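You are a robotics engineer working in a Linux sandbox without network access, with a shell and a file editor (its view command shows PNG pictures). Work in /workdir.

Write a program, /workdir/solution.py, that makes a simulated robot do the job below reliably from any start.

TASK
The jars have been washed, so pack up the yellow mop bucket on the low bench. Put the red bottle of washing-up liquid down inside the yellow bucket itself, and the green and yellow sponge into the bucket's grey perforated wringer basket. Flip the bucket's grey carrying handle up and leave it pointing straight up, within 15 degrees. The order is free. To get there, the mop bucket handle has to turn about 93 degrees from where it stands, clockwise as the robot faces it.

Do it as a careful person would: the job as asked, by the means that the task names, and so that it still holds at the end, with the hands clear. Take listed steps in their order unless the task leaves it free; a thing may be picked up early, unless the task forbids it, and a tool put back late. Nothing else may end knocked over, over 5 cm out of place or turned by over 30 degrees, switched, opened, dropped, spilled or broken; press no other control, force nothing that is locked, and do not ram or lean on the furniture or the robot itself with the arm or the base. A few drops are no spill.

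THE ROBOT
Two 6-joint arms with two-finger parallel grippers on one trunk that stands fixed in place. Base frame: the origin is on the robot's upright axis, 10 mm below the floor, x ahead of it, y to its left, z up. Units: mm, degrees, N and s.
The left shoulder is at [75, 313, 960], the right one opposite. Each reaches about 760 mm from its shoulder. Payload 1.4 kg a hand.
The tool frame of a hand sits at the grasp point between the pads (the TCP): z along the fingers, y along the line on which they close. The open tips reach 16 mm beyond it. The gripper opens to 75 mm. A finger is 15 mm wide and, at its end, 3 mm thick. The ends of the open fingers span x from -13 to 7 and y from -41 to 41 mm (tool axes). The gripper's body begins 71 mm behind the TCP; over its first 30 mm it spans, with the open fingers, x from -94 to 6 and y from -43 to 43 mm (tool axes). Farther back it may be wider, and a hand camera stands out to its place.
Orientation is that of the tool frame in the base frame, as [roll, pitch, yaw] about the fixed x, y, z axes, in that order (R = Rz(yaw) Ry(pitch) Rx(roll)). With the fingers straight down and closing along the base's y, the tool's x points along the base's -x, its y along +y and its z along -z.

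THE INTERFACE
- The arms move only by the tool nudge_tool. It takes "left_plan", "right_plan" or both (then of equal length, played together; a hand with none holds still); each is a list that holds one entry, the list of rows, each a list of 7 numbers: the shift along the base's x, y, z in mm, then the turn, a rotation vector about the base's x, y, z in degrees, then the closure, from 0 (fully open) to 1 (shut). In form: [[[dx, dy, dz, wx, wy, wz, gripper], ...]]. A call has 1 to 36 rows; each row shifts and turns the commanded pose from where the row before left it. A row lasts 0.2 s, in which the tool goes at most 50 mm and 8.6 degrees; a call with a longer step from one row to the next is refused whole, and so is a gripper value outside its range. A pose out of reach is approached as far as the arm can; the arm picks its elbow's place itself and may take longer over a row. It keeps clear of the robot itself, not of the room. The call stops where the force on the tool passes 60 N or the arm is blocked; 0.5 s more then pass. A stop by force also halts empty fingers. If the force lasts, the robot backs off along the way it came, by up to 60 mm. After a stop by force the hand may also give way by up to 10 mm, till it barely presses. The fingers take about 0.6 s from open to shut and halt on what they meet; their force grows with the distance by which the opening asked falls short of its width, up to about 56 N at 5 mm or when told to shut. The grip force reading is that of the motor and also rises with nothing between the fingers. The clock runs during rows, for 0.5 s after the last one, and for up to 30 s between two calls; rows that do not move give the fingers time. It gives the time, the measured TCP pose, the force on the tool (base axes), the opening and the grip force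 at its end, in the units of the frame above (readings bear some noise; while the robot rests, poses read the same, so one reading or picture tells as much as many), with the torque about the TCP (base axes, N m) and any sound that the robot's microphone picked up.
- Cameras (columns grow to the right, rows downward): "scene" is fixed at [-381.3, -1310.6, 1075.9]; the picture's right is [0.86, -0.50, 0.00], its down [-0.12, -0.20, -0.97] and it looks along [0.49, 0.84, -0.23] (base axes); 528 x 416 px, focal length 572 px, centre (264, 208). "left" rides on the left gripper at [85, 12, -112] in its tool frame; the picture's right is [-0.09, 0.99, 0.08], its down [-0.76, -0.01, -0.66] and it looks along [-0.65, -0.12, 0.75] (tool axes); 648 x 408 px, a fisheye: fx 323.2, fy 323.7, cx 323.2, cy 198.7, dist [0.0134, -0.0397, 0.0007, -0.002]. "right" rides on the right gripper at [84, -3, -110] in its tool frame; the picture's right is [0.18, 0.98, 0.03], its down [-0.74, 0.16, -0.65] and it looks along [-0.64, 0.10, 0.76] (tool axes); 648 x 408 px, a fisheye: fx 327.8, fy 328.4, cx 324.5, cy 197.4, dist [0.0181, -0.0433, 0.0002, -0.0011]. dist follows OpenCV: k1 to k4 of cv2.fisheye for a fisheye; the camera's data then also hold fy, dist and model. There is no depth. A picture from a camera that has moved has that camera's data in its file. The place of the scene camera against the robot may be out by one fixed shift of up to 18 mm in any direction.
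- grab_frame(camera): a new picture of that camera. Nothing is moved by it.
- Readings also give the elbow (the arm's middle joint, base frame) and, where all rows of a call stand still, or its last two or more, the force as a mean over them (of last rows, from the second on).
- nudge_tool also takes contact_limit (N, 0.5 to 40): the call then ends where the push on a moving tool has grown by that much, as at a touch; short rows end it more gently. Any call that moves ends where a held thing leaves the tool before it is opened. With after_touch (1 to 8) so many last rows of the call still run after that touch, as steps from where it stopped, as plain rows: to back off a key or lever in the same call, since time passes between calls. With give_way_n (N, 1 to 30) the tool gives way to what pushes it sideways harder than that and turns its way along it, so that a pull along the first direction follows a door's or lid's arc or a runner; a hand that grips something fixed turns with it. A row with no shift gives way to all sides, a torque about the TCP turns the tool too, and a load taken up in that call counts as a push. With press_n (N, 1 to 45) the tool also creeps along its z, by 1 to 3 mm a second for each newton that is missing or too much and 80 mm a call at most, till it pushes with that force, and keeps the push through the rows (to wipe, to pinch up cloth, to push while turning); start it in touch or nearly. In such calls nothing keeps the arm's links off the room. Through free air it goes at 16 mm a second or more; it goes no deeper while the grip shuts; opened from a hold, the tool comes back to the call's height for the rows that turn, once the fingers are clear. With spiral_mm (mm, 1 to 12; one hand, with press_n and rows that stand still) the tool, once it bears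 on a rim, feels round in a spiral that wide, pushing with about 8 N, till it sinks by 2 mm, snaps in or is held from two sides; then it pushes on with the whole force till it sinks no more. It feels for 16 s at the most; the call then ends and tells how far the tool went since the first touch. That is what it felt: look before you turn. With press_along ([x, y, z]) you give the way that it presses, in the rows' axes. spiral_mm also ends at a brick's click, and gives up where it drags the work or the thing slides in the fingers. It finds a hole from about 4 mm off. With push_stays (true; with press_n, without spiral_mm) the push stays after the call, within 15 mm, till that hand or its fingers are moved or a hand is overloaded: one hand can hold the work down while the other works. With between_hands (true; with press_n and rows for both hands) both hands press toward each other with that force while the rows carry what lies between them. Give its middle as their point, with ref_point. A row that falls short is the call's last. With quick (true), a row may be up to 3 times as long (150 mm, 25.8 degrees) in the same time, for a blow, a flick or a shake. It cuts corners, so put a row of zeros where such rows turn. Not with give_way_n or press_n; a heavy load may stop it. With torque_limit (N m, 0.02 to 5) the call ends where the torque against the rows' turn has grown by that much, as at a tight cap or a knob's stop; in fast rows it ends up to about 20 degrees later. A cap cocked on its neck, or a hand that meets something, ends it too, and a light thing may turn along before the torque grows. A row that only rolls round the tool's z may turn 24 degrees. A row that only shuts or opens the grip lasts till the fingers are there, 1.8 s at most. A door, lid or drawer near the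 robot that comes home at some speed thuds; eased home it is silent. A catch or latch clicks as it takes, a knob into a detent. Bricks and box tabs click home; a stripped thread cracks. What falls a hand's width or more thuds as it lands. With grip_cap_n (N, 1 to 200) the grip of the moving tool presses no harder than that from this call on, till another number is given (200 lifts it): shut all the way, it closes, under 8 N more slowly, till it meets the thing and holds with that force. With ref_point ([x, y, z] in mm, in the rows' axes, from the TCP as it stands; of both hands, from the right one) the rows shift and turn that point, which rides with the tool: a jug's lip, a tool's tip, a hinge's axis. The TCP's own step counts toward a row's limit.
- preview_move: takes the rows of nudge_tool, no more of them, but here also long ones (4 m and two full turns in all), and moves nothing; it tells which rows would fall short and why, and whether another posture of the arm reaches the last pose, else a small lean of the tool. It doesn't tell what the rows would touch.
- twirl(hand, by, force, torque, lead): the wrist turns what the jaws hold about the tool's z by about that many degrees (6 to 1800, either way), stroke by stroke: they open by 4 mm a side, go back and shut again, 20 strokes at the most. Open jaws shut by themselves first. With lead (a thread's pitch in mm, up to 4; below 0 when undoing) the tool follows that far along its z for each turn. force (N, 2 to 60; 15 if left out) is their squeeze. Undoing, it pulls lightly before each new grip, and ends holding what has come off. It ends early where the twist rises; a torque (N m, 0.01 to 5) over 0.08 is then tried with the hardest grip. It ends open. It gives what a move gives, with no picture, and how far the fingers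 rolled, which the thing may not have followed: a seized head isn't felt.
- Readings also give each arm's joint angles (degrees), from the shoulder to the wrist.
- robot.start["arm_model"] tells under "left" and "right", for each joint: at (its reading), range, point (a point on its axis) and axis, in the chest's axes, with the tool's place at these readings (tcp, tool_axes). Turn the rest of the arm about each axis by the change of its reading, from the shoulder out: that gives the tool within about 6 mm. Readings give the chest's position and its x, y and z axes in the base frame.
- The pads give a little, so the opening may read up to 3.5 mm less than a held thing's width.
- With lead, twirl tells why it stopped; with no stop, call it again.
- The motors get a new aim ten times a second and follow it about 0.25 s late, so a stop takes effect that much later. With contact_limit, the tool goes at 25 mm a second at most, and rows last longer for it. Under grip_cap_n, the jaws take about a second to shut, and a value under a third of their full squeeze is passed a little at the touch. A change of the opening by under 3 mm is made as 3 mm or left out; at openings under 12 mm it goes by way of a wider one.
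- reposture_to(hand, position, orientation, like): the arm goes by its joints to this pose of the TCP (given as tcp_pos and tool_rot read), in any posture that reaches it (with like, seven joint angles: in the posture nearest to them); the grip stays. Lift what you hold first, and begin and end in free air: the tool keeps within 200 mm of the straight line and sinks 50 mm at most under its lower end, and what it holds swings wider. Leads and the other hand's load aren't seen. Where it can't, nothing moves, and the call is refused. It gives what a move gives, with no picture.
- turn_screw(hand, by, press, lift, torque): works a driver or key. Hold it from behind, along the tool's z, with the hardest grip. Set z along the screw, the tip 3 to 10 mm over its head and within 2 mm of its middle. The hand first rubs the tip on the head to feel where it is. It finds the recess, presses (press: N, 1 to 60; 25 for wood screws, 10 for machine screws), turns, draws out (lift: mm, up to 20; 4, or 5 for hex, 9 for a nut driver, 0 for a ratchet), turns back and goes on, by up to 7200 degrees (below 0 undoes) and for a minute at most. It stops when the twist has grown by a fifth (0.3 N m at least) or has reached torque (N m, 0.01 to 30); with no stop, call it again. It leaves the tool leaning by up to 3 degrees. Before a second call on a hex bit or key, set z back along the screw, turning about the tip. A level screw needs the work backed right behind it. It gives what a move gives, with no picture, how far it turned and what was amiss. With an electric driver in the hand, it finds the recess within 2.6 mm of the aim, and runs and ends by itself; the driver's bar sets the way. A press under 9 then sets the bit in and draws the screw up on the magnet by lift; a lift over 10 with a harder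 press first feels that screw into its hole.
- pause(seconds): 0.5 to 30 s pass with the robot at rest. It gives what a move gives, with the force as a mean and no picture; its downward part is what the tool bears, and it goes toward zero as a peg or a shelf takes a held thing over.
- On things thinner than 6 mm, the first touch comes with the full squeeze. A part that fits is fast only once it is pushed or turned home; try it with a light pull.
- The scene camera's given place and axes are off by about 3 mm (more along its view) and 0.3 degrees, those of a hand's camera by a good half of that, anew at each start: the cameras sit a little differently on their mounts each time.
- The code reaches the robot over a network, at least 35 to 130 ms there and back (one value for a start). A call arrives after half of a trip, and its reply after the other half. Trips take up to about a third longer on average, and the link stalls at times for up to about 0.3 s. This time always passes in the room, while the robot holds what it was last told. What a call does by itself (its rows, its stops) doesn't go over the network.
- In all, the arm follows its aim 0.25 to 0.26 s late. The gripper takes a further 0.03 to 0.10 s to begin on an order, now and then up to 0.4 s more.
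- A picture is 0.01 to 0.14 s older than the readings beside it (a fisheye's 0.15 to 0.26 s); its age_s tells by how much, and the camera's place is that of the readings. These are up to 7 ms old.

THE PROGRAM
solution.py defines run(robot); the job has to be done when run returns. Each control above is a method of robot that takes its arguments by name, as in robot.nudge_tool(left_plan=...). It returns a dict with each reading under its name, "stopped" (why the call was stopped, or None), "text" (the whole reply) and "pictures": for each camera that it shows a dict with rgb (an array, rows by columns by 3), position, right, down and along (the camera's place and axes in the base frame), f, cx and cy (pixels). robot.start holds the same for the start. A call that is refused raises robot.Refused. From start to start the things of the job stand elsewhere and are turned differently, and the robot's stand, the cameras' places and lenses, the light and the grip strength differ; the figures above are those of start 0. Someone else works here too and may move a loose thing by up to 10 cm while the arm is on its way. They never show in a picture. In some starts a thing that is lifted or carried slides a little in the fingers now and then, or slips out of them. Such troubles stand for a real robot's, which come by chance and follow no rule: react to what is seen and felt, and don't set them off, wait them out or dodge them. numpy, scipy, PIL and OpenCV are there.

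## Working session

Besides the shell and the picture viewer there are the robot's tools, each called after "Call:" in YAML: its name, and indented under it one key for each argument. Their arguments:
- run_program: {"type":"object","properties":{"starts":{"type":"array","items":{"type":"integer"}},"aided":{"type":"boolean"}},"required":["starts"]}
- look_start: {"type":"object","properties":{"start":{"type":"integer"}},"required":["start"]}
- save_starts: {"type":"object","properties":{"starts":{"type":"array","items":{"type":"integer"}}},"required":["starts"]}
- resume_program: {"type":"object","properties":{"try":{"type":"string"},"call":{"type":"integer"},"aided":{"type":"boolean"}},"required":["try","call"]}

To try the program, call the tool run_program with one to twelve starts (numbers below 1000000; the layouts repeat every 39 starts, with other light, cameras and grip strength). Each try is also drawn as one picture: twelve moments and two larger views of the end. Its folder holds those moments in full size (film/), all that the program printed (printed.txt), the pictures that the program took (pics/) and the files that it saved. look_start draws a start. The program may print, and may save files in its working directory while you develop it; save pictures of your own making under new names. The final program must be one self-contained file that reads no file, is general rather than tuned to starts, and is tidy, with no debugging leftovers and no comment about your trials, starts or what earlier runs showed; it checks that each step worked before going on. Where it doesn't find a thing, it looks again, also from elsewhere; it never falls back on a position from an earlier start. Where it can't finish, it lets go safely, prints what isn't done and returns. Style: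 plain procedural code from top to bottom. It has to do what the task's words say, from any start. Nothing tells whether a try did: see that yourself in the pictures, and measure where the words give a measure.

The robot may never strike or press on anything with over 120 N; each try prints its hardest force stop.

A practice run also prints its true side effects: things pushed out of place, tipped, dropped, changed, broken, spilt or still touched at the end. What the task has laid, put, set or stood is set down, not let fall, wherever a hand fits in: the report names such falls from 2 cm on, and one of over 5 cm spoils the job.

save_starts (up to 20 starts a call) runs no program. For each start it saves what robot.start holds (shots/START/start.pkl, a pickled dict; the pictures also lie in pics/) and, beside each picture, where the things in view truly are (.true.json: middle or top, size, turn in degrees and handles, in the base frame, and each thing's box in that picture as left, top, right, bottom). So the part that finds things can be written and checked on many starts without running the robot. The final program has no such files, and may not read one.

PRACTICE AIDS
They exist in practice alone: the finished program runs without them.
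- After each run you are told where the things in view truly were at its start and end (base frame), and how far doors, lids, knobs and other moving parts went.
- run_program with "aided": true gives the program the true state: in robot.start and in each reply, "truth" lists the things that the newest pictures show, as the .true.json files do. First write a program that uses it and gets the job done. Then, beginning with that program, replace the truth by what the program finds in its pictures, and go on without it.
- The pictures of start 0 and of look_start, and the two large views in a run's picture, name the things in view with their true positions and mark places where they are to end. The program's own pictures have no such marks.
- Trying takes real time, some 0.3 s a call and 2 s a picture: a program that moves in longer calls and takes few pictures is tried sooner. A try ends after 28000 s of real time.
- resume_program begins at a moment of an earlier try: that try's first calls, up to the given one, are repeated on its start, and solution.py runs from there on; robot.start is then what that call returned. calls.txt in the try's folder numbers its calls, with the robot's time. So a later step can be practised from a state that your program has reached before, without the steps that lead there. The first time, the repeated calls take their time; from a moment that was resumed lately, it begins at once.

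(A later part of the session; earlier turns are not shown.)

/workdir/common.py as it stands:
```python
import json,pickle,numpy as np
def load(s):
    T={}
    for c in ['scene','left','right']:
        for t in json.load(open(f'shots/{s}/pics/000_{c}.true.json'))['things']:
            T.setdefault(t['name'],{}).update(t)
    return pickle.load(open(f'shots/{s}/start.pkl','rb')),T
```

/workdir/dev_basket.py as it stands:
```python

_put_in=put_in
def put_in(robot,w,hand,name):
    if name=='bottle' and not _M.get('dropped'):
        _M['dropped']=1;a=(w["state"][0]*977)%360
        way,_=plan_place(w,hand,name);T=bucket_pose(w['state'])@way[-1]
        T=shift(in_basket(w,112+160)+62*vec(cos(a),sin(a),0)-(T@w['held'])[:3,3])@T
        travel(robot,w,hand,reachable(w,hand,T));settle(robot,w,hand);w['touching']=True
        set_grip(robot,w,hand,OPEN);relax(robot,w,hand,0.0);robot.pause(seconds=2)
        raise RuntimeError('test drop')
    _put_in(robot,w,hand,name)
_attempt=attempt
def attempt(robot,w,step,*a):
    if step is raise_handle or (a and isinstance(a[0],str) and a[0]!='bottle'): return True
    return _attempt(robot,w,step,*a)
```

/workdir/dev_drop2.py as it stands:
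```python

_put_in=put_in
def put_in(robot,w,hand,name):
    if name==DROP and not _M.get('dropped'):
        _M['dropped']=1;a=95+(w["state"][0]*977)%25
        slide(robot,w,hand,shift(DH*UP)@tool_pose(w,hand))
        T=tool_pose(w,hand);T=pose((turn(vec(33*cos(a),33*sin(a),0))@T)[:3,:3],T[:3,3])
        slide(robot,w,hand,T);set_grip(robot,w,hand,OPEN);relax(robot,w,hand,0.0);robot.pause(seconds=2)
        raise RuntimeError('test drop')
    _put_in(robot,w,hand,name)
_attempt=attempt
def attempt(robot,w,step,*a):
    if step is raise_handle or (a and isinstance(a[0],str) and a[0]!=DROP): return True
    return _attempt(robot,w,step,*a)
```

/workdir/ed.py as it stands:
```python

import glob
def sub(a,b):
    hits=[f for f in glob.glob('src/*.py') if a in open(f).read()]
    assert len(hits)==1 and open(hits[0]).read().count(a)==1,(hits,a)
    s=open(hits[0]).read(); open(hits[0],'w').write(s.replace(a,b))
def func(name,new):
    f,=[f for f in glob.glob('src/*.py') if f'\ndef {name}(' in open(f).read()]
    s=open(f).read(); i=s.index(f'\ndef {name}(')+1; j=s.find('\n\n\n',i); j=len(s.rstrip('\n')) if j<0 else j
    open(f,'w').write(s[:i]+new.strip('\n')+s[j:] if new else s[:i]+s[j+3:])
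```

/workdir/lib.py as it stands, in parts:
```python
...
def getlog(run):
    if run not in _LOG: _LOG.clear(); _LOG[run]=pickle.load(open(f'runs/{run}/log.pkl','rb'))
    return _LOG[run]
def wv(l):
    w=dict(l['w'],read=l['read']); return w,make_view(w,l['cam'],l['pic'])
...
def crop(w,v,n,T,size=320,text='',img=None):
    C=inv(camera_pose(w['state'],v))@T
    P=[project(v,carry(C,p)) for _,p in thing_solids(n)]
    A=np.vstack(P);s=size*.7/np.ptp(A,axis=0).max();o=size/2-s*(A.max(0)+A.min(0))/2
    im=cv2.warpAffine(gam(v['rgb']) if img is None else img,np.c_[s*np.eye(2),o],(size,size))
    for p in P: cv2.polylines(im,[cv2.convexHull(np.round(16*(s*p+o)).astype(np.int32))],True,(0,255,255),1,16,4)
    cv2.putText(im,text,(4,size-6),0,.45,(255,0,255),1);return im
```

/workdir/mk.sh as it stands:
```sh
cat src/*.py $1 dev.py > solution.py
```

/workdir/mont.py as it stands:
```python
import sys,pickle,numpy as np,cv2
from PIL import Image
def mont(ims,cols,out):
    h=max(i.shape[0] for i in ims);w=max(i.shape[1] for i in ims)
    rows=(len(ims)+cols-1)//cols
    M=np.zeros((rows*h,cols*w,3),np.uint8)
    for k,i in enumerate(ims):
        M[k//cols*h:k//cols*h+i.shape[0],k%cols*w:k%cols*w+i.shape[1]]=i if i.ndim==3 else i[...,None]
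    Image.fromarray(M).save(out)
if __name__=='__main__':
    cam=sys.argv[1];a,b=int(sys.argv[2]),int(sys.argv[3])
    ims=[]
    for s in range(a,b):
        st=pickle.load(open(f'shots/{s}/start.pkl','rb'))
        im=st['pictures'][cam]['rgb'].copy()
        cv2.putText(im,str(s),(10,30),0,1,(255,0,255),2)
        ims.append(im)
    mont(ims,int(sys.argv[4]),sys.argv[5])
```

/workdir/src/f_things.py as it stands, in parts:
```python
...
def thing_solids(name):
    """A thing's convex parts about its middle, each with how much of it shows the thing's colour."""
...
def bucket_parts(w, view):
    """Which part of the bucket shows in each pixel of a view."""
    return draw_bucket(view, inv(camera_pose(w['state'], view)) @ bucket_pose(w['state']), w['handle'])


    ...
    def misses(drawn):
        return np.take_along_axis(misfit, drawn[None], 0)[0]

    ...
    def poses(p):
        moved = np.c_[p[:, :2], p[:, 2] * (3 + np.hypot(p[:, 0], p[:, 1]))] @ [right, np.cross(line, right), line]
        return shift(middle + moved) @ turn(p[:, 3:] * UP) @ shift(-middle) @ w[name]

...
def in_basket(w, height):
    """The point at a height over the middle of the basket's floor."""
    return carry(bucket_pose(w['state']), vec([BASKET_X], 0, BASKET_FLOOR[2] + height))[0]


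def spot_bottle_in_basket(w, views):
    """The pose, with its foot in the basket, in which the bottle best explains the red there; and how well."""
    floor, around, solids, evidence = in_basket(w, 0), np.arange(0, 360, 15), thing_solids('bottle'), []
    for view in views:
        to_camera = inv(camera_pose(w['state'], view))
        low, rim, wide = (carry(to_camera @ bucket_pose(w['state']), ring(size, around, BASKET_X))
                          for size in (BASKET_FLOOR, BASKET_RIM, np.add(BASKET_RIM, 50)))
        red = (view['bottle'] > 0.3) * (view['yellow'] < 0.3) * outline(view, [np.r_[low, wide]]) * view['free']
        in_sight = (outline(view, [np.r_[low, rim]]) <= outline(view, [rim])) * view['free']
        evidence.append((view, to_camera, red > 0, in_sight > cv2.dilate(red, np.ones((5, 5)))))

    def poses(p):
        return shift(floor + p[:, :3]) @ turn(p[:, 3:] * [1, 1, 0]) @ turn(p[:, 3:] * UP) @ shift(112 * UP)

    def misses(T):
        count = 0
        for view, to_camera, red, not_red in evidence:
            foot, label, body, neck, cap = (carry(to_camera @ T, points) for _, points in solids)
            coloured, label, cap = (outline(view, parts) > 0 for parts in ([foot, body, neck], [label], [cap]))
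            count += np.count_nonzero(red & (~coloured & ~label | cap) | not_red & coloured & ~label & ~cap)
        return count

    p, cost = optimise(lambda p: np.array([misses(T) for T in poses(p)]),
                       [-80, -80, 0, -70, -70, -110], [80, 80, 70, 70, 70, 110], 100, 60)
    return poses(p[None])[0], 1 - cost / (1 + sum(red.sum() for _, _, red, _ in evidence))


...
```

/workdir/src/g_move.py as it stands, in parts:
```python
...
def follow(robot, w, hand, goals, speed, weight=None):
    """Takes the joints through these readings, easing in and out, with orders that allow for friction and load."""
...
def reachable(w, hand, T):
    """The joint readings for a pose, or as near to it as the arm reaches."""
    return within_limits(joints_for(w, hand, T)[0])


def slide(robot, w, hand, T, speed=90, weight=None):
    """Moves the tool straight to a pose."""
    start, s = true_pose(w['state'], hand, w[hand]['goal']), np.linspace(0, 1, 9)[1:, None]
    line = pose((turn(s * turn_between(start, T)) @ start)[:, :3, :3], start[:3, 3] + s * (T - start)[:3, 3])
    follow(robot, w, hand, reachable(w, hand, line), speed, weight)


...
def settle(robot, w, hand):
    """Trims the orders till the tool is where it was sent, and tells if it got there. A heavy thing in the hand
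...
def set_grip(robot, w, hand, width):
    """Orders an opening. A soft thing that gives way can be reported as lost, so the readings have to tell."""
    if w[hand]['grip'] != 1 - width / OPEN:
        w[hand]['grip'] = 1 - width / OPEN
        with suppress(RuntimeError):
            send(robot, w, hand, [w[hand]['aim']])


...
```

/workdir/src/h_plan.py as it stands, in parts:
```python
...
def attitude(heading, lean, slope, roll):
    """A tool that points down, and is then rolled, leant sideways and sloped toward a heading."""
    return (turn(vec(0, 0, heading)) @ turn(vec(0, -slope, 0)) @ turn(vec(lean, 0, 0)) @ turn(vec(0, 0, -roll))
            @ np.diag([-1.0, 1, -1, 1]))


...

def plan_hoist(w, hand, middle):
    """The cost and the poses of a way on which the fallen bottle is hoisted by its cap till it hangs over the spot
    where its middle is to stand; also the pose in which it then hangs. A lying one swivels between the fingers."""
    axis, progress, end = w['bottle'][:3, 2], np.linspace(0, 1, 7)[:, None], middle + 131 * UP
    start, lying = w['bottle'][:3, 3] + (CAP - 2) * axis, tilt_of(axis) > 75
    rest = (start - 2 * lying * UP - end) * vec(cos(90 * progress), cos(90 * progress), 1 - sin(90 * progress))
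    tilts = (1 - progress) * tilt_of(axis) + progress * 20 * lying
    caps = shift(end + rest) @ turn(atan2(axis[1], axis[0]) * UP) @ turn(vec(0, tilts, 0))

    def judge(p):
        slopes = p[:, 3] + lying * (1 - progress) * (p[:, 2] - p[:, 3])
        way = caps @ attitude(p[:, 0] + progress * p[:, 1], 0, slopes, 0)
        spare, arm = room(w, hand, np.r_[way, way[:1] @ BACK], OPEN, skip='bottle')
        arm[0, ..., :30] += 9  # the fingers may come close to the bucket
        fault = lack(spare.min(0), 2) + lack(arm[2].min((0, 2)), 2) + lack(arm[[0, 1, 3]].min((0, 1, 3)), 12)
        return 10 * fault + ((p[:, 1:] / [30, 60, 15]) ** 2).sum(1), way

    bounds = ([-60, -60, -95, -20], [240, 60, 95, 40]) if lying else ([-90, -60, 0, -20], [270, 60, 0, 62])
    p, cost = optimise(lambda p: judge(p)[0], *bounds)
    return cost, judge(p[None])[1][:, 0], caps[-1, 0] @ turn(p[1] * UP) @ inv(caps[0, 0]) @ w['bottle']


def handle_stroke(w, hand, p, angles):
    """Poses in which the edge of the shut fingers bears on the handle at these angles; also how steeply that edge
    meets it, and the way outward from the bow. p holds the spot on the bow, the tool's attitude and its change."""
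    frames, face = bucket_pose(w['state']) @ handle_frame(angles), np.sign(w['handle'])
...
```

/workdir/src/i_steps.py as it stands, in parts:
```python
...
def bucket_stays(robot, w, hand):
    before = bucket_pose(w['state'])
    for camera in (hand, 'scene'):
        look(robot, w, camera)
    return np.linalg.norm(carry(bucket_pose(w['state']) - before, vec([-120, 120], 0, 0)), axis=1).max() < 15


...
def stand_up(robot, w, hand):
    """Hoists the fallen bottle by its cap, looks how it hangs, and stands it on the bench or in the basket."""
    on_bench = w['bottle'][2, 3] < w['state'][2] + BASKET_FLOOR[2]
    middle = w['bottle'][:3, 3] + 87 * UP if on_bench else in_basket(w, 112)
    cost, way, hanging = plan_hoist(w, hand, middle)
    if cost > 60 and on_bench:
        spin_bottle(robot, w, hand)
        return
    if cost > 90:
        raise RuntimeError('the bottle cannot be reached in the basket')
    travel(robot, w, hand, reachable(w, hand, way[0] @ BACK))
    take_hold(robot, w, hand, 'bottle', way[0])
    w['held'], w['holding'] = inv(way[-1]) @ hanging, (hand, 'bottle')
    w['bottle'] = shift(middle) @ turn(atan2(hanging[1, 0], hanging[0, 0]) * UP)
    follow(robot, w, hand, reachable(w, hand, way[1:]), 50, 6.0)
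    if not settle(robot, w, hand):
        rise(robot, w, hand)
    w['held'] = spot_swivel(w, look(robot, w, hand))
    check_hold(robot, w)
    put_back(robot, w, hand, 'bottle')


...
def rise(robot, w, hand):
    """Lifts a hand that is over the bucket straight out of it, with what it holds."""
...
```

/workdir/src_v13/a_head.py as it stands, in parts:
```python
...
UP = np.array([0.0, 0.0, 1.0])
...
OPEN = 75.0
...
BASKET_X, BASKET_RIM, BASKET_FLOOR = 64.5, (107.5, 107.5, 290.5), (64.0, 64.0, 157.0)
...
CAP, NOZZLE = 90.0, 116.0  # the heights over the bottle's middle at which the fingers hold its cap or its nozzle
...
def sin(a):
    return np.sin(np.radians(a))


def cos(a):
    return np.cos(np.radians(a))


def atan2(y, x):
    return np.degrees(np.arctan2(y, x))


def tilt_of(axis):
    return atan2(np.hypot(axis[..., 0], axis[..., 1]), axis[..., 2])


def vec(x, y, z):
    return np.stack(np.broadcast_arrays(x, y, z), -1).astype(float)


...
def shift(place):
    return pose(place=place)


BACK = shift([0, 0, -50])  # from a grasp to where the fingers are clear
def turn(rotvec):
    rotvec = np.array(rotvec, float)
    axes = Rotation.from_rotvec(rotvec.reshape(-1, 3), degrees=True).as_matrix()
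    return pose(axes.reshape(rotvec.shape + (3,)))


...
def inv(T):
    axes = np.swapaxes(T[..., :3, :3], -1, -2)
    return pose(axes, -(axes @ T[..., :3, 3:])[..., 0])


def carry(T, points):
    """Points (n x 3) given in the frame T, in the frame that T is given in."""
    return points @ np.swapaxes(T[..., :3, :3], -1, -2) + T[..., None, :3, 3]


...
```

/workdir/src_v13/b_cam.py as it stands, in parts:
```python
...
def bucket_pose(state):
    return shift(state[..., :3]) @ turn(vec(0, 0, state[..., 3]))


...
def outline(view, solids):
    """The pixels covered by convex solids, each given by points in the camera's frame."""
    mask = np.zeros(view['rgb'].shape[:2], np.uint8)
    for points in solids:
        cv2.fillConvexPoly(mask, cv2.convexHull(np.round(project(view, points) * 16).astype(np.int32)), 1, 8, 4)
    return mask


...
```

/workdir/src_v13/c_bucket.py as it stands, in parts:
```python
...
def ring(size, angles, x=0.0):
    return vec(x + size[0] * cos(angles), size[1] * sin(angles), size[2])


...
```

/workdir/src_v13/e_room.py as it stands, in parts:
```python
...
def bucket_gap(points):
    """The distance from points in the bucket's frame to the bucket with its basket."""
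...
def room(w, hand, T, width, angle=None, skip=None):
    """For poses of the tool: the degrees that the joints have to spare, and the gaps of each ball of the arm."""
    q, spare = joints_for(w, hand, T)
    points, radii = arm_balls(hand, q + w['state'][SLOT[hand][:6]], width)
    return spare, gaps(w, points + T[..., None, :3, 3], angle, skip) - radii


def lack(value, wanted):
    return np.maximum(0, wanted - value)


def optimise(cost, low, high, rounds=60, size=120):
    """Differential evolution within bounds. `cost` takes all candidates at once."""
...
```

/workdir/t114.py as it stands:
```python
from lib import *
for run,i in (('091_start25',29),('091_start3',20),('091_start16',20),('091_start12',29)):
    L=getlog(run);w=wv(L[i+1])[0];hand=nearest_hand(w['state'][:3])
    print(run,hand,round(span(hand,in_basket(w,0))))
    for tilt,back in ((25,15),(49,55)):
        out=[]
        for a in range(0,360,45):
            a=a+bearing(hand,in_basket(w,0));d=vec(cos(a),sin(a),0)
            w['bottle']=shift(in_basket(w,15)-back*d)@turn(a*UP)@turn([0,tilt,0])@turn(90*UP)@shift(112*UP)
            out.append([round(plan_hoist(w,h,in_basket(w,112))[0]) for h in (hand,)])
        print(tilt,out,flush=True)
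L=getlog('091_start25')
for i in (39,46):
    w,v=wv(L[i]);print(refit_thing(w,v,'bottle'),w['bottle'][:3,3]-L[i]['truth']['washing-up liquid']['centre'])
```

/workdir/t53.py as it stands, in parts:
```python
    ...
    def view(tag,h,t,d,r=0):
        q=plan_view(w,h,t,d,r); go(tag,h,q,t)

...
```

View /workdir/v_cmp.png

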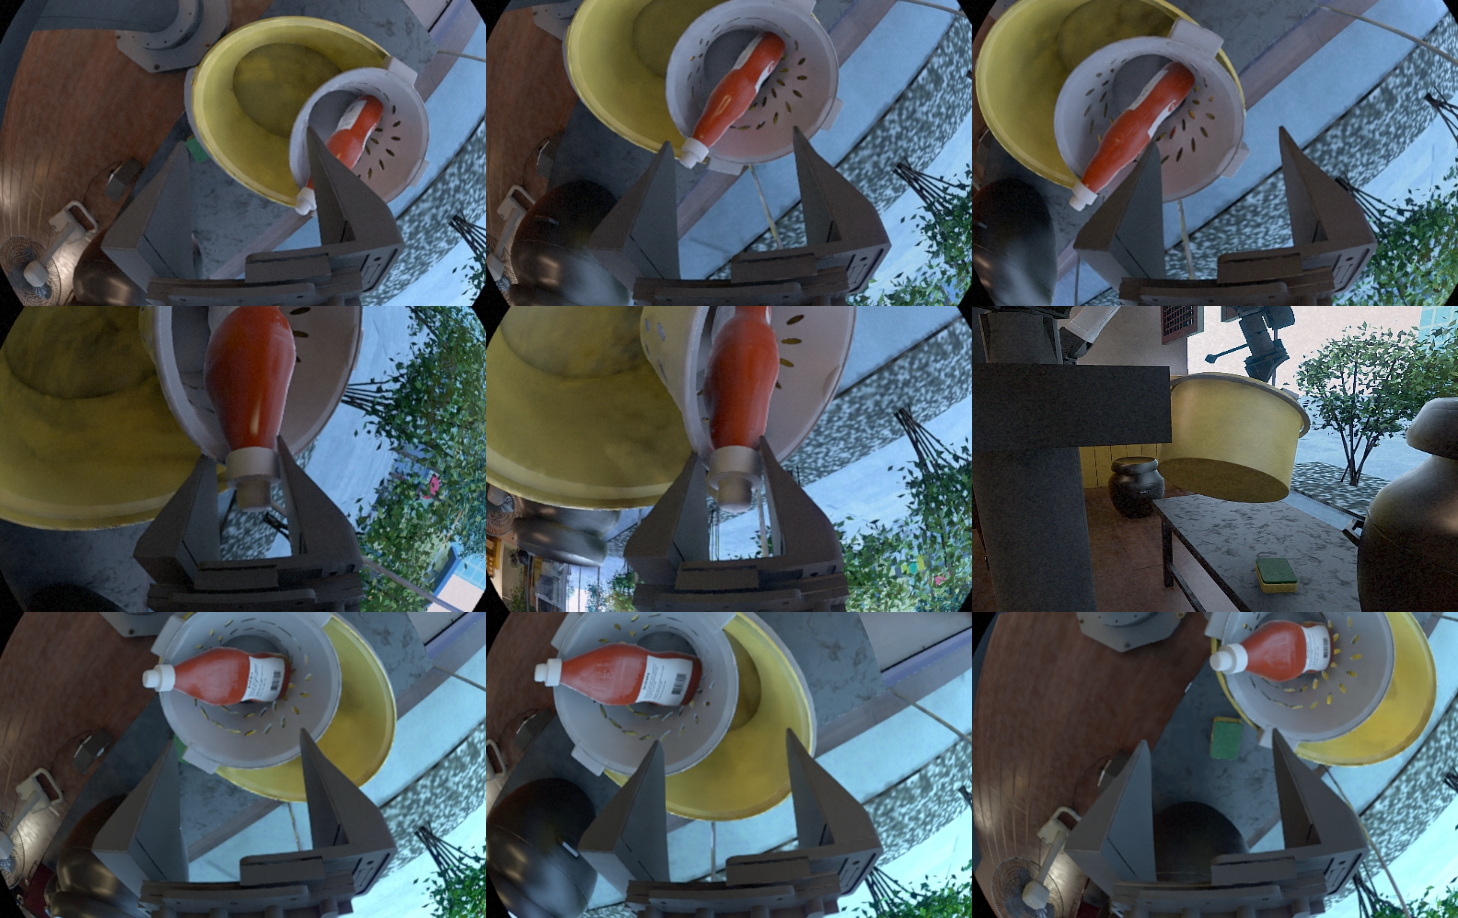

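```bash
cd /workdir && export OMP_NUM_THREADS=1 OPENBLAS_NUM_THREADS=1 && python3 - <<'EOF'
from ed import *
sub("""    p, cost = optimise(lambda p: np.array([misses(T) for T in poses(p)]),
                       [-80, -80, 0, -70, -70, -110], [80, 80, 70, 70, 70, 110], 100, 60)
""","""    fits = [optimise(lambda p: np.array([misses(T) for T in poses(p)]), [-80, -80, 0, -70, -70, heading - 35],
                     [80, 80, 70, 70, 70, heading + 35], 70, 48) for heading in (-60, 0, 60)]
    p, cost = min(fits, key=lambda entry: entry[1])
""")
func('plan_hoist','''
def plan_hoist(w, hand, middle):
    """The cost and the poses of a way on which the fallen bottle is hoisted by its cap till it hangs over the spot
    where its middle is to stand; also the pose in which it then hangs. A lying one swivels between the fingers.
    These may come close to the bucket, but must not close on any part of it."""
    axis, progress, end = w['bottle'][:3, 2], np.linspace(0, 1, 7)[:, None], middle + 131 * UP
    start, lying = w['bottle'][:3, 3] + (CAP - 2) * axis, tilt_of(axis) > 75
    rest = (start - 2 * lying * UP - end) * vec(cos(90 * progress), cos(90 * progress), 1 - sin(90 * progress))
    tilts = (1 - progress) * tilt_of(axis) + progress * 20 * lying
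    caps = shift(end + rest) @ turn(atan2(axis[1], axis[0]) * UP) @ turn(vec(0, tilts, 0))

    def judge(p):
        slopes = p[:, 3] + lying * (1 - progress) * (p[:, 2] - p[:, 3])
        way = caps @ shift(p[:, 4:] * UP) @ attitude(p[:, 0] + progress * p[:, 1], 0, slopes, 0)
        spare, arm = room(w, hand, np.r_[way, way[:1] @ BACK], OPEN, skip='bottle')
        arm[0, ..., :30] += 6
        closing = np.min([room(w, hand, way[0], width)[1][0, :, :12] for width in (20, 34, 48, 62)], axis=(0, 2))
        fault = (lack(spare.min(0), 2) + lack(arm[2].min((0, 2)), 2) + lack(arm[[0, 1, 3]].min((0, 1, 3)), 12)
                 + 2 * lack(closing, 6))
        return 10 * fault + ((p[:, 1:] / [30, 60, 15, 4]) ** 2).sum(1), way

    low, high = [-60, -60, -95, -20, 0], [240, 60, 95, 40, 0] if lying else [300, 60, 95, 62, 14]
    p, cost = optimise(lambda p: judge(p)[0], low, high)
    return cost, judge(p[None])[1][:, 0], caps[-1, 0] @ turn(p[1] * UP) @ inv(caps[0, 0]) @ w['bottle']
''')
sub("""    w['held'], w['holding'] = inv(way[-1]) @ hanging, (hand, 'bottle')
    w['bottle'] = shift(middle) @ turn(atan2(hanging[1, 0], hanging[0, 0]) * UP)
    follow(robot, w, hand, reachable(w, hand, way[1:]), 50, 6.0)
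    if not settle(robot, w, hand):
        rise(robot, w, hand)
""","""    slide(robot, w, hand, way[1], 50, 3.0)
    if not on_bench and not (settle(robot, w, hand) and bucket_stays(robot, w, hand)):
        slide(robot, w, hand, way[0], 35, 0.0)
        set_grip(robot, w, hand, OPEN)
        raise RuntimeError('the bucket comes along with the bottle')
    w['held'], w['holding'] = inv(way[-1]) @ hanging, (hand, 'bottle')
    w['bottle'] = shift(middle) @ turn(atan2(hanging[1, 0], hanging[0, 0]) * UP)
    follow(robot, w, hand, reachable(w, hand, way[2:]), 50, 6.0)
    settle(robot, w, hand)
""")
EOF
cat > t116.py <<'EOF'
from lib import *
for run,i in (('092_start25',29),('092_start25',35),('092_start7',37),('091_start12',29),('091_start16',20),('091_start12',39)):
    L=getlog(run);w=wv(L[i+1])[0];V=[wv(l)[1] for l in L[i-2:i+1]];t=L[i]['truth']['washing-up liquid']
    t0=time.time();T,m=spot_bottle_in_basket(w,V)
    print(run,i,round(m,2),(T[:3,3]-t['centre']).round(1),round(tilt_of(T[:3,2])),t['tilt'],round(time.time()-t0),flush=True)
    w['bottle']=T;c,way,h=plan_hoist(w,'left',in_basket(w,112));print('   ',round(c),(inv(T)@way[0])[:3,2:].T.round(1).tolist())
EOF
(timeout 560 python3 t116.py > o1.txt 2>&1 & timeout 560 python3 t114.py > o2.txt 2>&1; wait); cat o1.txt o2.txt; grep -h -E "inbasket|standup|grip take|swivel" runs/092_start{16,12}/full.txt | cut -c1-110
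```

```text
092_start25 29 0.66 [-16.6   2.   23.1] 29 49 9
    0 [[-0.0, 0.0, -1.0], [-0.0, 0.0, 88.0]]
092_start25 35 0.68 [-15.1   5.8  27.8] 28 49 8
    0 [[0.0, 0.0, -1.0], [0.0, -0.0, 88.0]]
092_start7 37 0.96 [-4.3  7.4 -2.7] 53 51 9
    23 [[0.8, -0.2, -0.6], [0.0, 0.0, 101.6]]
091_start12 29 0.89 [ 3.8 -1.7 -5.3] 33 30 10
    7 [[0.4, 0.5, -0.8], [0.0, 0.0, 88.0]]
091_start16 20 0.91 [ 5.4  3.1 -8.1] 53 49 10
    192 [[0.7, -0.6, -0.5], [0.0, 0.0, 102.0]]
091_start12 39 0.93 [-1.3 -0.9 -1.7] 50 49 10
    190 [[0.0, -0.8, -0.6], [0.0, 0.0, 101.7]]
091_start25 left 410
25 [[2], [1], [0], [0], [0], [0], [0], [1]]
49 [[26], [24], [24], [1], [104], [32], [24], [24]]
091_start3 left 462
25 [[6], [3], [0], [0], [0], [0], [0], [3]]
49 [[365], [66], [24], [1], [9], [9], [24], [67]]
091_start16 left 441
25 [[4], [2], [0], [0], [0], [0], [0], [2]]
49 [[43], [26], [24], [1], [10], [41], [14], [26]]
091_start12 left 439
25 [[4], [2], [0], [0], [0], [0], [0], [2]]
49 [[33], [25], [24], [1], [29], [32], [24], [25]]
[ 0.99 -1.08  0.73] [ 2.7   4.37 -0.  ]
[ 2.66 -2.35  1.57] [2.63 6.49 0.08]
[14 c32 t92] grip take_hold l lag [ 0.6  0.5 -0.8] w 29.3 58.1 B [ 5.2  1.9 -1.6] [497.0, 82.0] 93.0
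[20 c54 t136] inbasket 0.85 [32. 15.  1.  0. -3. 65.] [ 9.7  3.1 -1.5] dyaw -0 tilt 3/0
[23 c62 t158] grip take_hold l lag [ 1.7 -0.1  1. ] w 30.1 57.9 B [ 2.4  1.6 -0.1] [498.0, 82.0] 93.0
[23 c56 t140] grip take_hold l lag [-1.9  0.8 -2.2] w 30.2 55.3 B [ 0.8 -0.4 -1.6] [510.0, 89.0] 93.0
[29 c75 t182] inbasket 0.97 [-0. 54. 21. 50.  0.  2.] [ 0.5 -0.2  1.1] dyaw -1 tilt 50/49
[29 c75 t182] standup left 44 [31.  0.  0. 38.] 500
[30 c82 t198] grip take_hold l lag [-7.8 -8.7 -3.2] w 27.4 55.3 B [-4.5 -0.1 -1.3] [512.0, 79.0] 93.0
[31 c87 t216] swivel [-4.5 -2.7 -2.9] 0.92 [-1.9 -3.1 -0.7] dyaw 8 tilt 3/10
[38 c104 t243] inbasket 0.95 [11. -6.  1. -0. -0. -3.] [1.2 0.3 0.4] dyaw 1 tilt 0/0
[41 c112 t265] grip take_hold l lag [ 2.2 -0.6 -1.3] w 33.3 55.2 B [-0.5 -1.4 -1. ] [513.0, 80.0] 93.0
```

```bash
cd /workdir && export OMP_NUM_THREADS=1 OPENBLAS_NUM_THREADS=1 && python3 - <<'EOF'
from ed import *
sub("""        low, rim, wide = (carry(to_camera @ bucket_pose(w['state']), ring(size, around, BASKET_X))
                          for size in (BASKET_FLOOR, BASKET_RIM, np.add(BASKET_RIM, 50)))
        red = (view['bottle'] > 0.3) * (view['yellow'] < 0.3) * outline(view, [np.r_[low, wide]]) * view['free']
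        in_sight = (outline(view, [np.r_[low, rim]]) <= outline(view, [rim])) * view['free']
        evidence.append((view, to_camera, red > 0, in_sight > cv2.dilate(red, np.ones((5, 5)))))
""","""        low, rim = (carry(to_camera @ bucket_pose(w['state']), ring(size, around, BASKET_X))
                    for size in (BASKET_FLOOR, BASKET_RIM))
        red = (view['bottle'] > 0.3) * (view['yellow'] < 0.3) * view['free']
        in_sight = (outline(view, [np.r_[low, rim]]) <= outline(view, [rim])) * view['free']
        evidence.append((view, to_camera, red * bucket_parts(w, view) > 0, in_sight > cv2.dilate(red, np.ones((5, 5)))))
""")
EOF
timeout 560 python3 t116.py
```

```text
092_start25 29 0.66 [-16.6   2.   23.1] 29 49 10
    0 [[-0.0, 0.0, -1.0], [-0.0, 0.0, 88.0]]
092_start25 35 0.68 [-15.1   5.8  27.8] 28 49 9
    0 [[0.0, 0.0, -1.0], [0.0, -0.0, 88.0]]
092_start7 37 0.96 [-4.3  7.4 -2.7] 53 51 9
    23 [[0.8, -0.2, -0.6], [0.0, 0.0, 101.6]]
091_start12 29 0.89 [ 3.8 -1.7 -5.3] 33 30 8
    7 [[0.4, 0.5, -0.8], [0.0, 0.0, 88.0]]
091_start16 20 0.91 [ 5.4  3.1 -8.1] 53 49 9
    192 [[0.7, -0.6, -0.5], [0.0, 0.0, 102.0]]
091_start12 39 0.93 [-1.3 -0.9 -1.7] 50 49 9
    190 [[0.0, -0.8, -0.6], [0.0, 0.0, 101.7]]
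```

```bash
cd /workdir && export OMP_NUM_THREADS=1 OPENBLAS_NUM_THREADS=1 && cat > t117.py <<'EOF'
from lib import *
run,i='092_start25',29
L=getlog(run);w=wv(L[i+1])[0]
print([(j,L[j]['tag'],L[j]['cam']) for j in range(i-5,i+2)])
V=[wv(l)[1] for l in L[i-2:i+1]];t=L[i]['truth']['washing-up liquid']
T,m=spot_bottle_in_basket(w,V);print(t,w['state'][:4],L[i]['truth']['mop bucket handle']['pivot'],in_basket(w,0))
rows=[np.hstack([crop(w,v,'bottle',T,330) for v in V]),np.hstack([crop(w,v,'bottle',T,330,img=np.dstack([(v['bottle']>.3)*200,(bucket_parts(w,v)==3)*200,v['free']*80]).astype(np.uint8)) for v in V])]
cv2.imwrite('v_cmp.png',np.vstack(rows)[...,::-1])
EOF
python3 t117.py
```

```text
[(24, 'c68 pick_up/check_hold', 'left'), (25, 'c76 free_hands', 'scene'), (26, 'c78 is_packed/inspect', 'left'), (27, 'c80 find_bottle_in_basket/inspect', 'left'), (28, 'c82 find_bottle_in_basket/inspect', 'left'), (29, 'c84 find_bottle_in_basket/inspect', 'left'), (30, 'c91 take_hold/_grip', 'left')]
{'name': 'washing-up liquid', 'centre': [413.0, 78.0, 631.0], 'size': [78.0, 50.0, 225.0], 'yaw': -47.0, 'tilt': 49, 'foot_top_z': [537.0, 725.0]} [499.31 123.87 384.55 199.48] [499.0, 121.0, 630.0] [438.5  102.37 541.55]
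```

View /workdir/v_cmp.png

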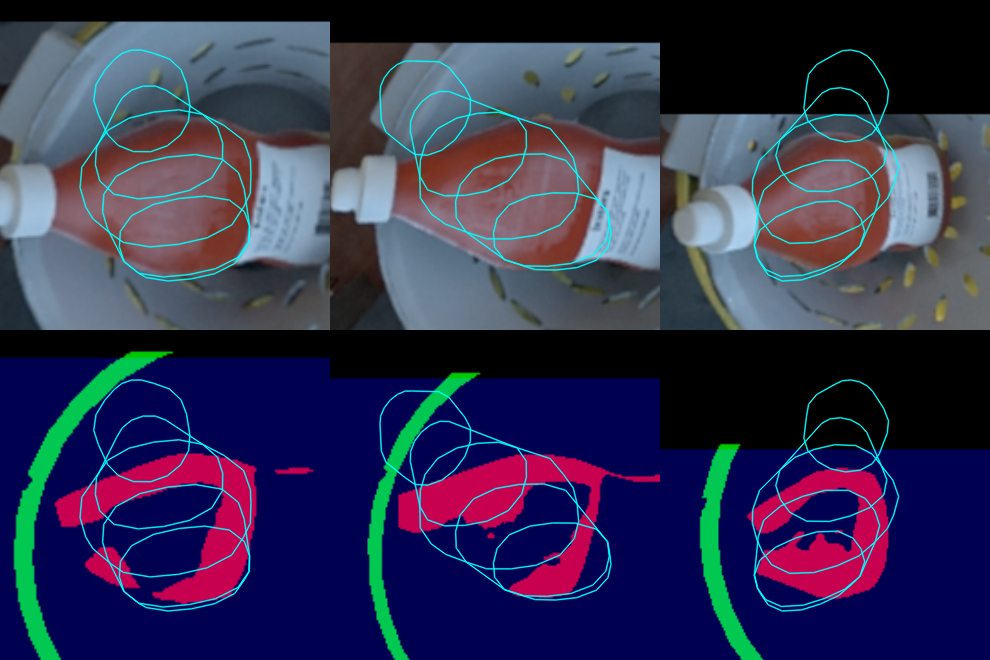

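```bash
cd /workdir && export OMP_NUM_THREADS=1 OPENBLAS_NUM_THREADS=1 && python3 - <<'EOF'
from ed import *
sub("""        in_sight = (outline(view, [np.r_[low, rim]]) <= outline(view, [rim])) * view['free']
        evidence.append((view, to_camera, red * bucket_parts(w, view) > 0, in_sight > cv2.dilate(red, np.ones((5, 5)))))
""","""        not_red = ((view['bottle'] < 0.12) | (view['yellow'] > 0.3)) * view['free'] > cv2.dilate(red, np.ones((5, 5)))
        hidden = outline(view, [np.r_[low, rim]]) > outline(view, [rim])
        evidence.append((view, to_camera, red * bucket_parts(w, view) > 0, not_red & ~hidden))
""")
EOF
timeout 560 python3 t116.py
```

```text
092_start25 29 0.84 [-0.4  3.6 -5.3] 50 49 9
    99 [[0.0, 0.1, -1.0], [0.0, 0.0, 102.0]]
092_start25 35 0.88 [ 0.5  4.3 -4.7] 50 49 9
    109 [[0.0, 0.1, -1.0], [0.0, 0.0, 102.0]]
092_start7 37 0.97 [-4.4  7.9 -2. ] 53 51 10
    21 [[0.8, -0.3, -0.6], [0.0, 0.0, 99.6]]
091_start12 29 0.9 [ 4.  -1.3 -4.2] 34 30 9
    8 [[-0.4, -0.5, -0.7], [0.0, 0.0, 88.0]]
091_start16 20 0.92 [ 4.9  3.2 -8.4] 53 49 10
    183 [[0.7, -0.6, -0.5], [0.0, 0.0, 102.0]]
091_start12 39 0.98 [-1.4 -0.9 -1.6] 50 49 10
    189 [[-0.0, 0.8, -0.6], [-0.0, 0.0, 101.5]]
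```

```bash
cd /workdir && export OMP_NUM_THREADS=1 OPENBLAS_NUM_THREADS=1 && python3 - <<'EOF'
from ed import *
sub("""    def misses(T):
        count = 0
""","""    def misses(T):
        count = 100 * lack(bucket_gap(carry(to_bucket @ T, vec(0, 0, [80, 90]))).min(), 15)  # the cap sunk in the rim
""")
sub("""    floor, around, solids, evidence = in_basket(w, 0), np.arange(0, 360, 15), thing_solids('bottle'), []
""","""    floor, to_bucket = in_basket(w, 0), inv(bucket_pose(w['state']))
    around, solids, evidence = np.arange(0, 360, 15), thing_solids('bottle'), []
""")
sub("""caps @ shift(p[:, 4:] * UP) @ attitude(p[:, 0] + progress * p[:, 1], 0, slopes, 0)""",
    """caps @ attitude(p[:, 0] + progress * p[:, 1], 0, slopes, 0) @ shift(-p[:, 4:] * UP)""")
sub("[300, 60, 95, 62, 14]","[300, 60, 95, 62, 9]")
EOF
timeout 560 python3 t116.py
```

```text
092_start25 29 0.83 [-0.4  5.4  0.1] 48 49 12
    4 [[-0.0, 0.1, -1.0], [0.0, -0.9, 96.0]]
092_start25 35 0.87 [0.1 5.2 0.6] 49 49 11
    4 [[0.0, 0.1, -1.0], [-0.0, -0.8, 96.1]]
092_start7 37 0.97 [-5.6  8.5  0.5] 52 51 10
    13 [[0.7, -0.2, -0.7], [-4.5, 1.3, 92.2]]
091_start12 29 0.9 [ 3.6 -1.2 -3.5] 33 30 10
    7 [[-0.4, -0.5, -0.8], [0.0, 0.0, 88.1]]
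091_start16 20 0.92 [ 4.4  5.9 -2.2] 50 49 10
    23 [[-0.1, -0.9, -0.5], [1.0, 7.9, 92.2]]
091_start12 39 0.98 [-1.4 -0.5  1.5] 49 49 10
    150 [[0.1, -0.7, -0.7], [-0.8, 6.3, 94.3]]
```

```bash
cd /workdir && sh mk.sh dev_basket.py
```

```text
(no output)
```

Call:
run_program:
  starts: [25,7,20,33]
  aided: true

```text
start 25: the program ran to its end; ended at 542 s after 251 calls; force stops 0; side effects: none; picture: runs/093_start25/film.png
truly, at the start (base frame, mm): washing-up liquid middle [399.0, 415.0, 497.0], turned 13.0 degrees; mop bucket top [622.0, 156.0, 388.0], turned -165.0 degrees; sponge middle [508.0, -142.0, 401.0]; mop bucket top [472.0, 115.0, 541.0], turned -165.0 degrees; mop bucket handle middle [510.0, 222.0, 626.0], turned to 93.0 degrees (shut 93.0, open -93.0)
truly, at the end (base frame, mm): washing-up liquid middle [635.0, 182.0, 501.0], turned 154.0 degrees; mop bucket top [623.0, 158.0, 388.0], turned -165.0 degrees; sponge middle [508.0, -142.0, 401.0]; mop bucket top [474.0, 117.0, 541.0], turned -165.0 degrees; mop bucket handle middle [512.0, 223.0, 626.0], turned to 93.0 degrees (shut 93.0, open -93.0); jar lid middle [616.0, -448.0, 801.0], turned -89.0 degrees
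truly, parts that move: mop bucket handle turns from 93 (shut) to -93 (open) degrees: 93 at the start, 93 to 93 on the way, 93 at the end
! 67 heard: thud
Mishap: test drop
Mishap: stopped in row 9 (left hand): the held thing left the tool; the commanded pose is 
Done: the bucket is packed and its handle is up.

start 7: the program ran to its end; ended at 333 s after 157 calls; force stops 0; side effects: none; picture: runs/093_start7/film.png
truly, at the start (base frame, mm): washing-up liquid middle [324.0, 405.0, 494.0], turned 86.0 degrees; sponge middle [423.0, -121.0, 398.0]; mop bucket top [553.0, 159.0, 539.0], turned 23.0 degrees; mop bucket handle middle [530.0, 48.0, 623.0], turned to 93.0 degrees (shut 93.0, open -93.0)
truly, at the end (base frame, mm): washing-up liquid middle [389.0, 102.0, 498.0], turned 116.0 degrees; sponge middle [423.0, -121.0, 398.0]; mop bucket top [559.0, 161.0, 539.0], turned 21.0 degrees; mop bucket handle middle [533.0, 51.0, 623.0], turned to 93.0 degrees (shut 93.0, open -93.0); jar lid middle [527.0, -487.0, 799.0], turned -52.0 degrees
truly, parts that move: mop bucket handle turns from 93 (shut) to -93 (open) degrees: 93 at the start, 93 to 93 on the way, 93 at the end
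! 39 heard: thud
Mishap: test drop
Done: the bucket is packed and its handle is up.

start 20: the program ran to its end; ended at 270 s after 124 calls; force stops 0; side effects: none; picture: runs/093_start20/film.png
truly, at the start (base frame, mm): washing-up liquid middle [529.0, 232.0, 487.0], turned -93.0 degrees; sponge middle [412.0, -291.0, 391.0]; mop bucket top [634.0, -14.0, 532.0], turned -12.0 degrees; mop bucket handle middle [552.0, -91.0, 616.0], turned to 93.0 degrees (shut 93.0, open -93.0)
truly, at the end (base frame, mm): washing-up liquid middle [497.0, 47.0, 491.0], turned -85.0 degrees; mop bucket top [484.0, 31.0, 379.0], turned -12.0 degrees; sponge middle [412.0, -291.0, 391.0]; mop bucket top [635.0, -1.0, 532.0], turned -12.0 degrees; mop bucket handle middle [553.0, -78.0, 616.0], turned to 93.0 degrees (shut 93.0, open -93.0); jar lid middle [502.0, -590.0, 792.0], turned -64.0 degrees
truly, parts that move: mop bucket handle turns from 93 (shut) to -93 (open) degrees: 93 at the start, 93 to 93 on the way, 93 at the end
! 42 heard: thud
Mishap: test drop
Done: the bucket is packed and its handle is up.

start 33: the program ran to its end; ended at 247 s after 88 calls; force stops 0; side effects: none; picture: runs/093_start33/film.png
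truly, at the start (base frame, mm): washing-up liquid middle [442.0, 402.0, 501.0], turned 98.0 degrees; sponge middle [456.0, -275.0, 405.0]; mop bucket top [616.0, 29.0, 546.0], turned -86.0 degrees; mop bucket handle middle [519.0, 87.0, 630.0], turned to 93.0 degrees (shut 93.0, open -93.0)
truly, at the end (base frame, mm): washing-up liquid middle [643.0, 47.0, 635.0], turned 125.0 degrees; mop bucket top [605.0, 183.0, 393.0], turned -86.0 degrees; sponge middle [456.0, -275.0, 405.0]; mop bucket top [616.0, 29.0, 546.0], turned -86.0 degrees; mop bucket handle middle [519.0, 87.0, 630.0], turned to 93.0 degrees (shut 93.0, open -93.0); jar lid middle [507.0, -556.0, 806.0], turned -48.0 degrees
truly, parts that move: mop bucket handle turns from 93 (shut) to -93 (open) degrees: 93 at the start, 93 to 93 on the way, 93 at the end
! 42 heard: thud
Mishap: test drop
Mishap: the bottle cannot be reached in the basket
Mishap: the bottle cannot be reached in the basket
Mishap: the bottle cannot be reached in the basket
Mishap: the bottle cannot be reached in the basket
Mishap: the bottle cannot be reached in the basket
Not done: putting the bottle in, setting the bottle down without letting it fall.
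```

```bash
cd /workdir && grep -n -B12 -A8 "held thing left" runs/093_start25/full.txt | sed 's/ B \[.*//' | cut -c1-150; python3 - <<'EOF'
import pickle
for run in ('093_start25','091_start25'):
    C=pickle.load(open(f'/workdir/runs/{run}/calls.pkl','rb'))
    for i,(n,k,r) in enumerate(C):
        if r.get('stopped') and 'left the' in r['stopped']:
            for j in range(i-3,i+3):
                r=C[j][2];t=[x for x in r.get('truth',[]) if x['name'].startswith('wash')]
                print(j,C[j][0],r.get('t'),r.get('left_tcp_pos'),r.get('left_width'),r.get('left_grasp_force'),r.get('left_wrist_force'),t and (t[0]['centre'],t[0]['tilt']))
EOF
```

```text
53-[35 c103 t236] grip set_down l lag [ 0.3 -0.2 -0.2] w 43.7 0.1
54-[35 c105 t239]   mv put_back l lag [0.  0.2 0.4] w 74.9 0.0 
55-[40 c114 t252] inbasket 0.97 [ 76. -53.  14. -27. -37.  95.] [ 0.9  4.2 -0.1] dyaw -1 tilt 1/0
56-[40 c114 t252] plan bottle left [0. 0.] q [-34.  41. 110.   6.  69. -42.] held [36.  0. 75.]
57-[41 c116 t271] refit bottle [-1.5 -0.5  3.3] 0.97 was [ 0.9  4.2 -0.1] dyaw -1 tilt 1/0
58-[41 c117 t272]   mv pick_up l lag [-2.9 -0.8 -0.9] w 74.9 0.0 
59-[42 c119 t274] refit bottle [-2.  -0.7  1.6] 0.97 was [-0.5  3.7  3.2] dyaw -1 tilt 1/0
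60-[42 c120 t275]   mv pick_up l lag [-0.2 -0.9  0.4] w 74.9 0.1 
61-[42 c121 t278]   mv take_hold l lag [-1.3 -0.3 -1.2] w 74.9 0.1 
62-[43 c123 t279] grip take_hold l lag [-1.3 -1.3 -1.3] w 29.9 59.0
63-[43 c124 t283]   mv pick_up l lag [12.6 -8.  14.2] w 29.9 58.5 [-0.7  5.7  5.5] dyaw 1 tilt 4/3
64-[44 c128 t286] slid 1 l lag [-1.1  1.  -1.3] w 29.9 59.5
65:Mishap: stopped in row 9 (left hand): the held thing left the tool; the commanded pose is now the measured one
66-[48 c138 t302] inbasket 0.91 [  6. -48.  24. -49.   1.  26.] [-0.1  5.4  3.5] dyaw 3 tilt 48/49
67-[48 c138 t302] standup left 0 [180.   1.  -3.   7.   2.] 401
68-[48 c140 t325]   mv take_hold l lag [-1.7  1.2 -2.9] w 74.9 0.2 
69-[49 c144 t328] grip take_hold l lag [ 0.  -0.8 -0.6] w 29.9 58.7
70-[49 c145 t331]   mv stand_up l lag [-0.2  1.7 -2.1] w 29.9 59.4 
71-[51 c150 t341]   fl stand_up l lag [ 2.8 -2.2  5.2] w 29.9 58.9
72-[52 c154 t344] swivel [3.4 5.9 0.8] 0.9 [-0.9  0.9  5. ] dyaw -0 tilt 7/5
73-[53 c155 t344] slid 8 l lag [ 1.2 -1.2  0.6] w 29.9 59.3
125 nudge_tool 285.4 [430.2, 82.8, 790.5] 29.9 59.1 [-2.0, 0.7, -1.6] ([440.0, 89.0, 700.0], 0)
126 nudge_tool 286.4 [428.1, 85.0, 784.1] 29.9 59.5 [-2.2, 1.4, -1.5] ([436.0, 92.0, 694.0], 1)
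127 grab_frame None None None None None ([436.0, 92.0, 694.0], 1)
128 nudge_tool 289.4 [442.3, 75.6, 858.2] 0.0 44.9 [-0.2, 0.4, 0.0] ([442.0, 129.0, 631.0], 49)
129 reposture_to 290.2 [442.2, 75.5, 858.2] 0.0 45.2 [0.0, -0.8, 0.3] ([442.0, 129.0, 631.0], 49)
130 grab_frame None None None None None ([442.0, 129.0, 631.0], 49)
116 nudge_tool 268.2 [404.9, 100.6, 749.5] 74.9 0.0 [-3.4, 1.2, 1.3] ([418.0, 102.0, 654.0], 0)
117 nudge_tool 269.5 [407.0, 98.6, 750.6] 29.9 58.8 [-1.8, 1.0, 0.7] ([418.0, 100.0, 654.0], 1)
118 grab_frame None None None None None ([418.0, 100.0, 654.0], 1)
119 nudge_tool 272.5 [430.5, 85.6, 813.8] 0.0 42.6 [0.3, 0.3, 0.1] ([424.0, 96.0, 654.0], 2)
120 reposture_to 273.3 [430.7, 85.8, 813.8] 0.0 43.0 [0.5, -0.7, 0.6] ([422.0, 97.0, 654.0], 1)
121 grab_frame None None None None None ([420.0, 101.0, 654.0], 1)
```

```bash
cd /workdir && (echo; echo "DROP, DH = 'bottle', 10"; cat dev_drop2.py) > dev_drop3.py && sh mk.sh dev_drop3.py && python3 -c "import ast;ast.parse(open('solution.py').read())" && awk 'length>120{print FILENAME": "FNR}' src/*.py
```

```text
(no output)
```

Call:
run_program:
  starts: [3,20,33]
  aided: true

```text
start 3: the program ran to its end; ended at 374 s after 165 calls; force stops 0; side effects: none; picture: runs/094_start3/film.png
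truly, at the start (base frame, mm): washing-up liquid middle [523.0, 327.0, 494.0], turned -39.0 degrees; mop bucket top [608.0, 108.0, 385.0], turned -165.0 degrees; sponge middle [491.0, -197.0, 398.0]; mop bucket top [458.0, 68.0, 538.0], turned -165.0 degrees; mop bucket handle middle [497.0, 175.0, 623.0], turned to 93.0 degrees (shut 93.0, open -93.0)
truly, at the end (base frame, mm): washing-up liquid middle [612.0, 125.0, 498.0], turned -6.0 degrees; sponge middle [491.0, -197.0, 398.0]; mop bucket top [459.0, 55.0, 538.0], turned -162.0 degrees; mop bucket handle middle [493.0, 163.0, 623.0], turned to 93.0 degrees (shut 93.0, open -93.0); jar lid middle [469.0, -541.0, 798.0], turned -83.0 degrees
truly, parts that move: mop bucket handle turns from 93 (shut) to -93 (open) degrees: 93 at the start, 93 to 93 on the way, 93 at the end
Mishap: test drop
Done: the bucket is packed and its handle is up.

start 20: the program ran to its end; ended at 1108 s after 307 calls; force stops 0; side effects: none; picture: runs/094_start20/film.png
truly, at the start (base frame, mm): washing-up liquid middle [529.0, 232.0, 487.0], turned -93.0 degrees; sponge middle [412.0, -291.0, 391.0]; mop bucket top [634.0, -14.0, 532.0], turned -12.0 degrees; mop bucket handle middle [552.0, -91.0, 616.0], turned to 93.0 degrees (shut 93.0, open -93.0)
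truly, at the end (base frame, mm): washing-up liquid middle [587.0, 141.0, 400.0], turned -80.0 degrees; sponge middle [412.0, -291.0, 391.0]; mop bucket handle middle [561.0, -115.0, 616.0], turned to 93.0 degrees (shut 93.0, open -93.0); jar lid middle [502.0, -590.0, 792.0], turned -64.0 degrees
truly, parts that move: mop bucket handle turns from 93 (shut) to -93 (open) degrees: 93 at the start, 93 to 93 on the way, 93 at the end
Mishap: test drop
Mishap: there is no room for a push
Mishap: there is no room for a push
Mishap: there is no room for a push
Mishap: the bottle is not to be seen on the bench
Mishap: the bottle is not to be seen on the bench
Mishap: the bottle is not to be seen on the bench
Mishap: there is no room for a push
Mishap: there is no room for a push
Not done: putting the bottle in, setting the bottle down without letting it fall.

start 33: the program ran to its end; ended at 578 s after 199 calls; force stops 0; side effects: washing up liquid on the floor; picture: runs/094_start33/film.png
truly, at the start (base frame, mm): washing-up liquid middle [442.0, 402.0, 501.0], turned 98.0 degrees; sponge middle [456.0, -275.0, 405.0]; mop bucket top [616.0, 29.0, 546.0], turned -86.0 degrees; mop bucket handle middle [519.0, 87.0, 630.0], turned to 93.0 degrees (shut 93.0, open -93.0)
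truly, at the end (base frame, mm): sponge middle [456.0, -275.0, 405.0]; mop bucket top [616.0, 29.0, 546.0], turned -86.0 degrees; mop bucket handle middle [519.0, 87.0, 630.0], turned to 93.0 degrees (shut 93.0, open -93.0); jar lid middle [507.0, -556.0, 806.0], turned -48.0 degrees
truly, parts that move: mop bucket handle turns from 93 (shut) to -93 (open) degrees: 93 at the start, 93 to 93 on the way, 93 at the end
! 38 heard: thud, thud
! 39 heard: thud
Mishap: test drop
Mishap: the bottle is not to be seen on the bench
Mishap: the bottle is not to be seen on the bench
Mishap: the bottle is not to be seen on the bench
Mishap: the bottle is not to be seen on the bench
Mishap: the bottle is not to be seen on the bench
Not done: putting the bottle in, setting the bottle down without letting it fall.
```

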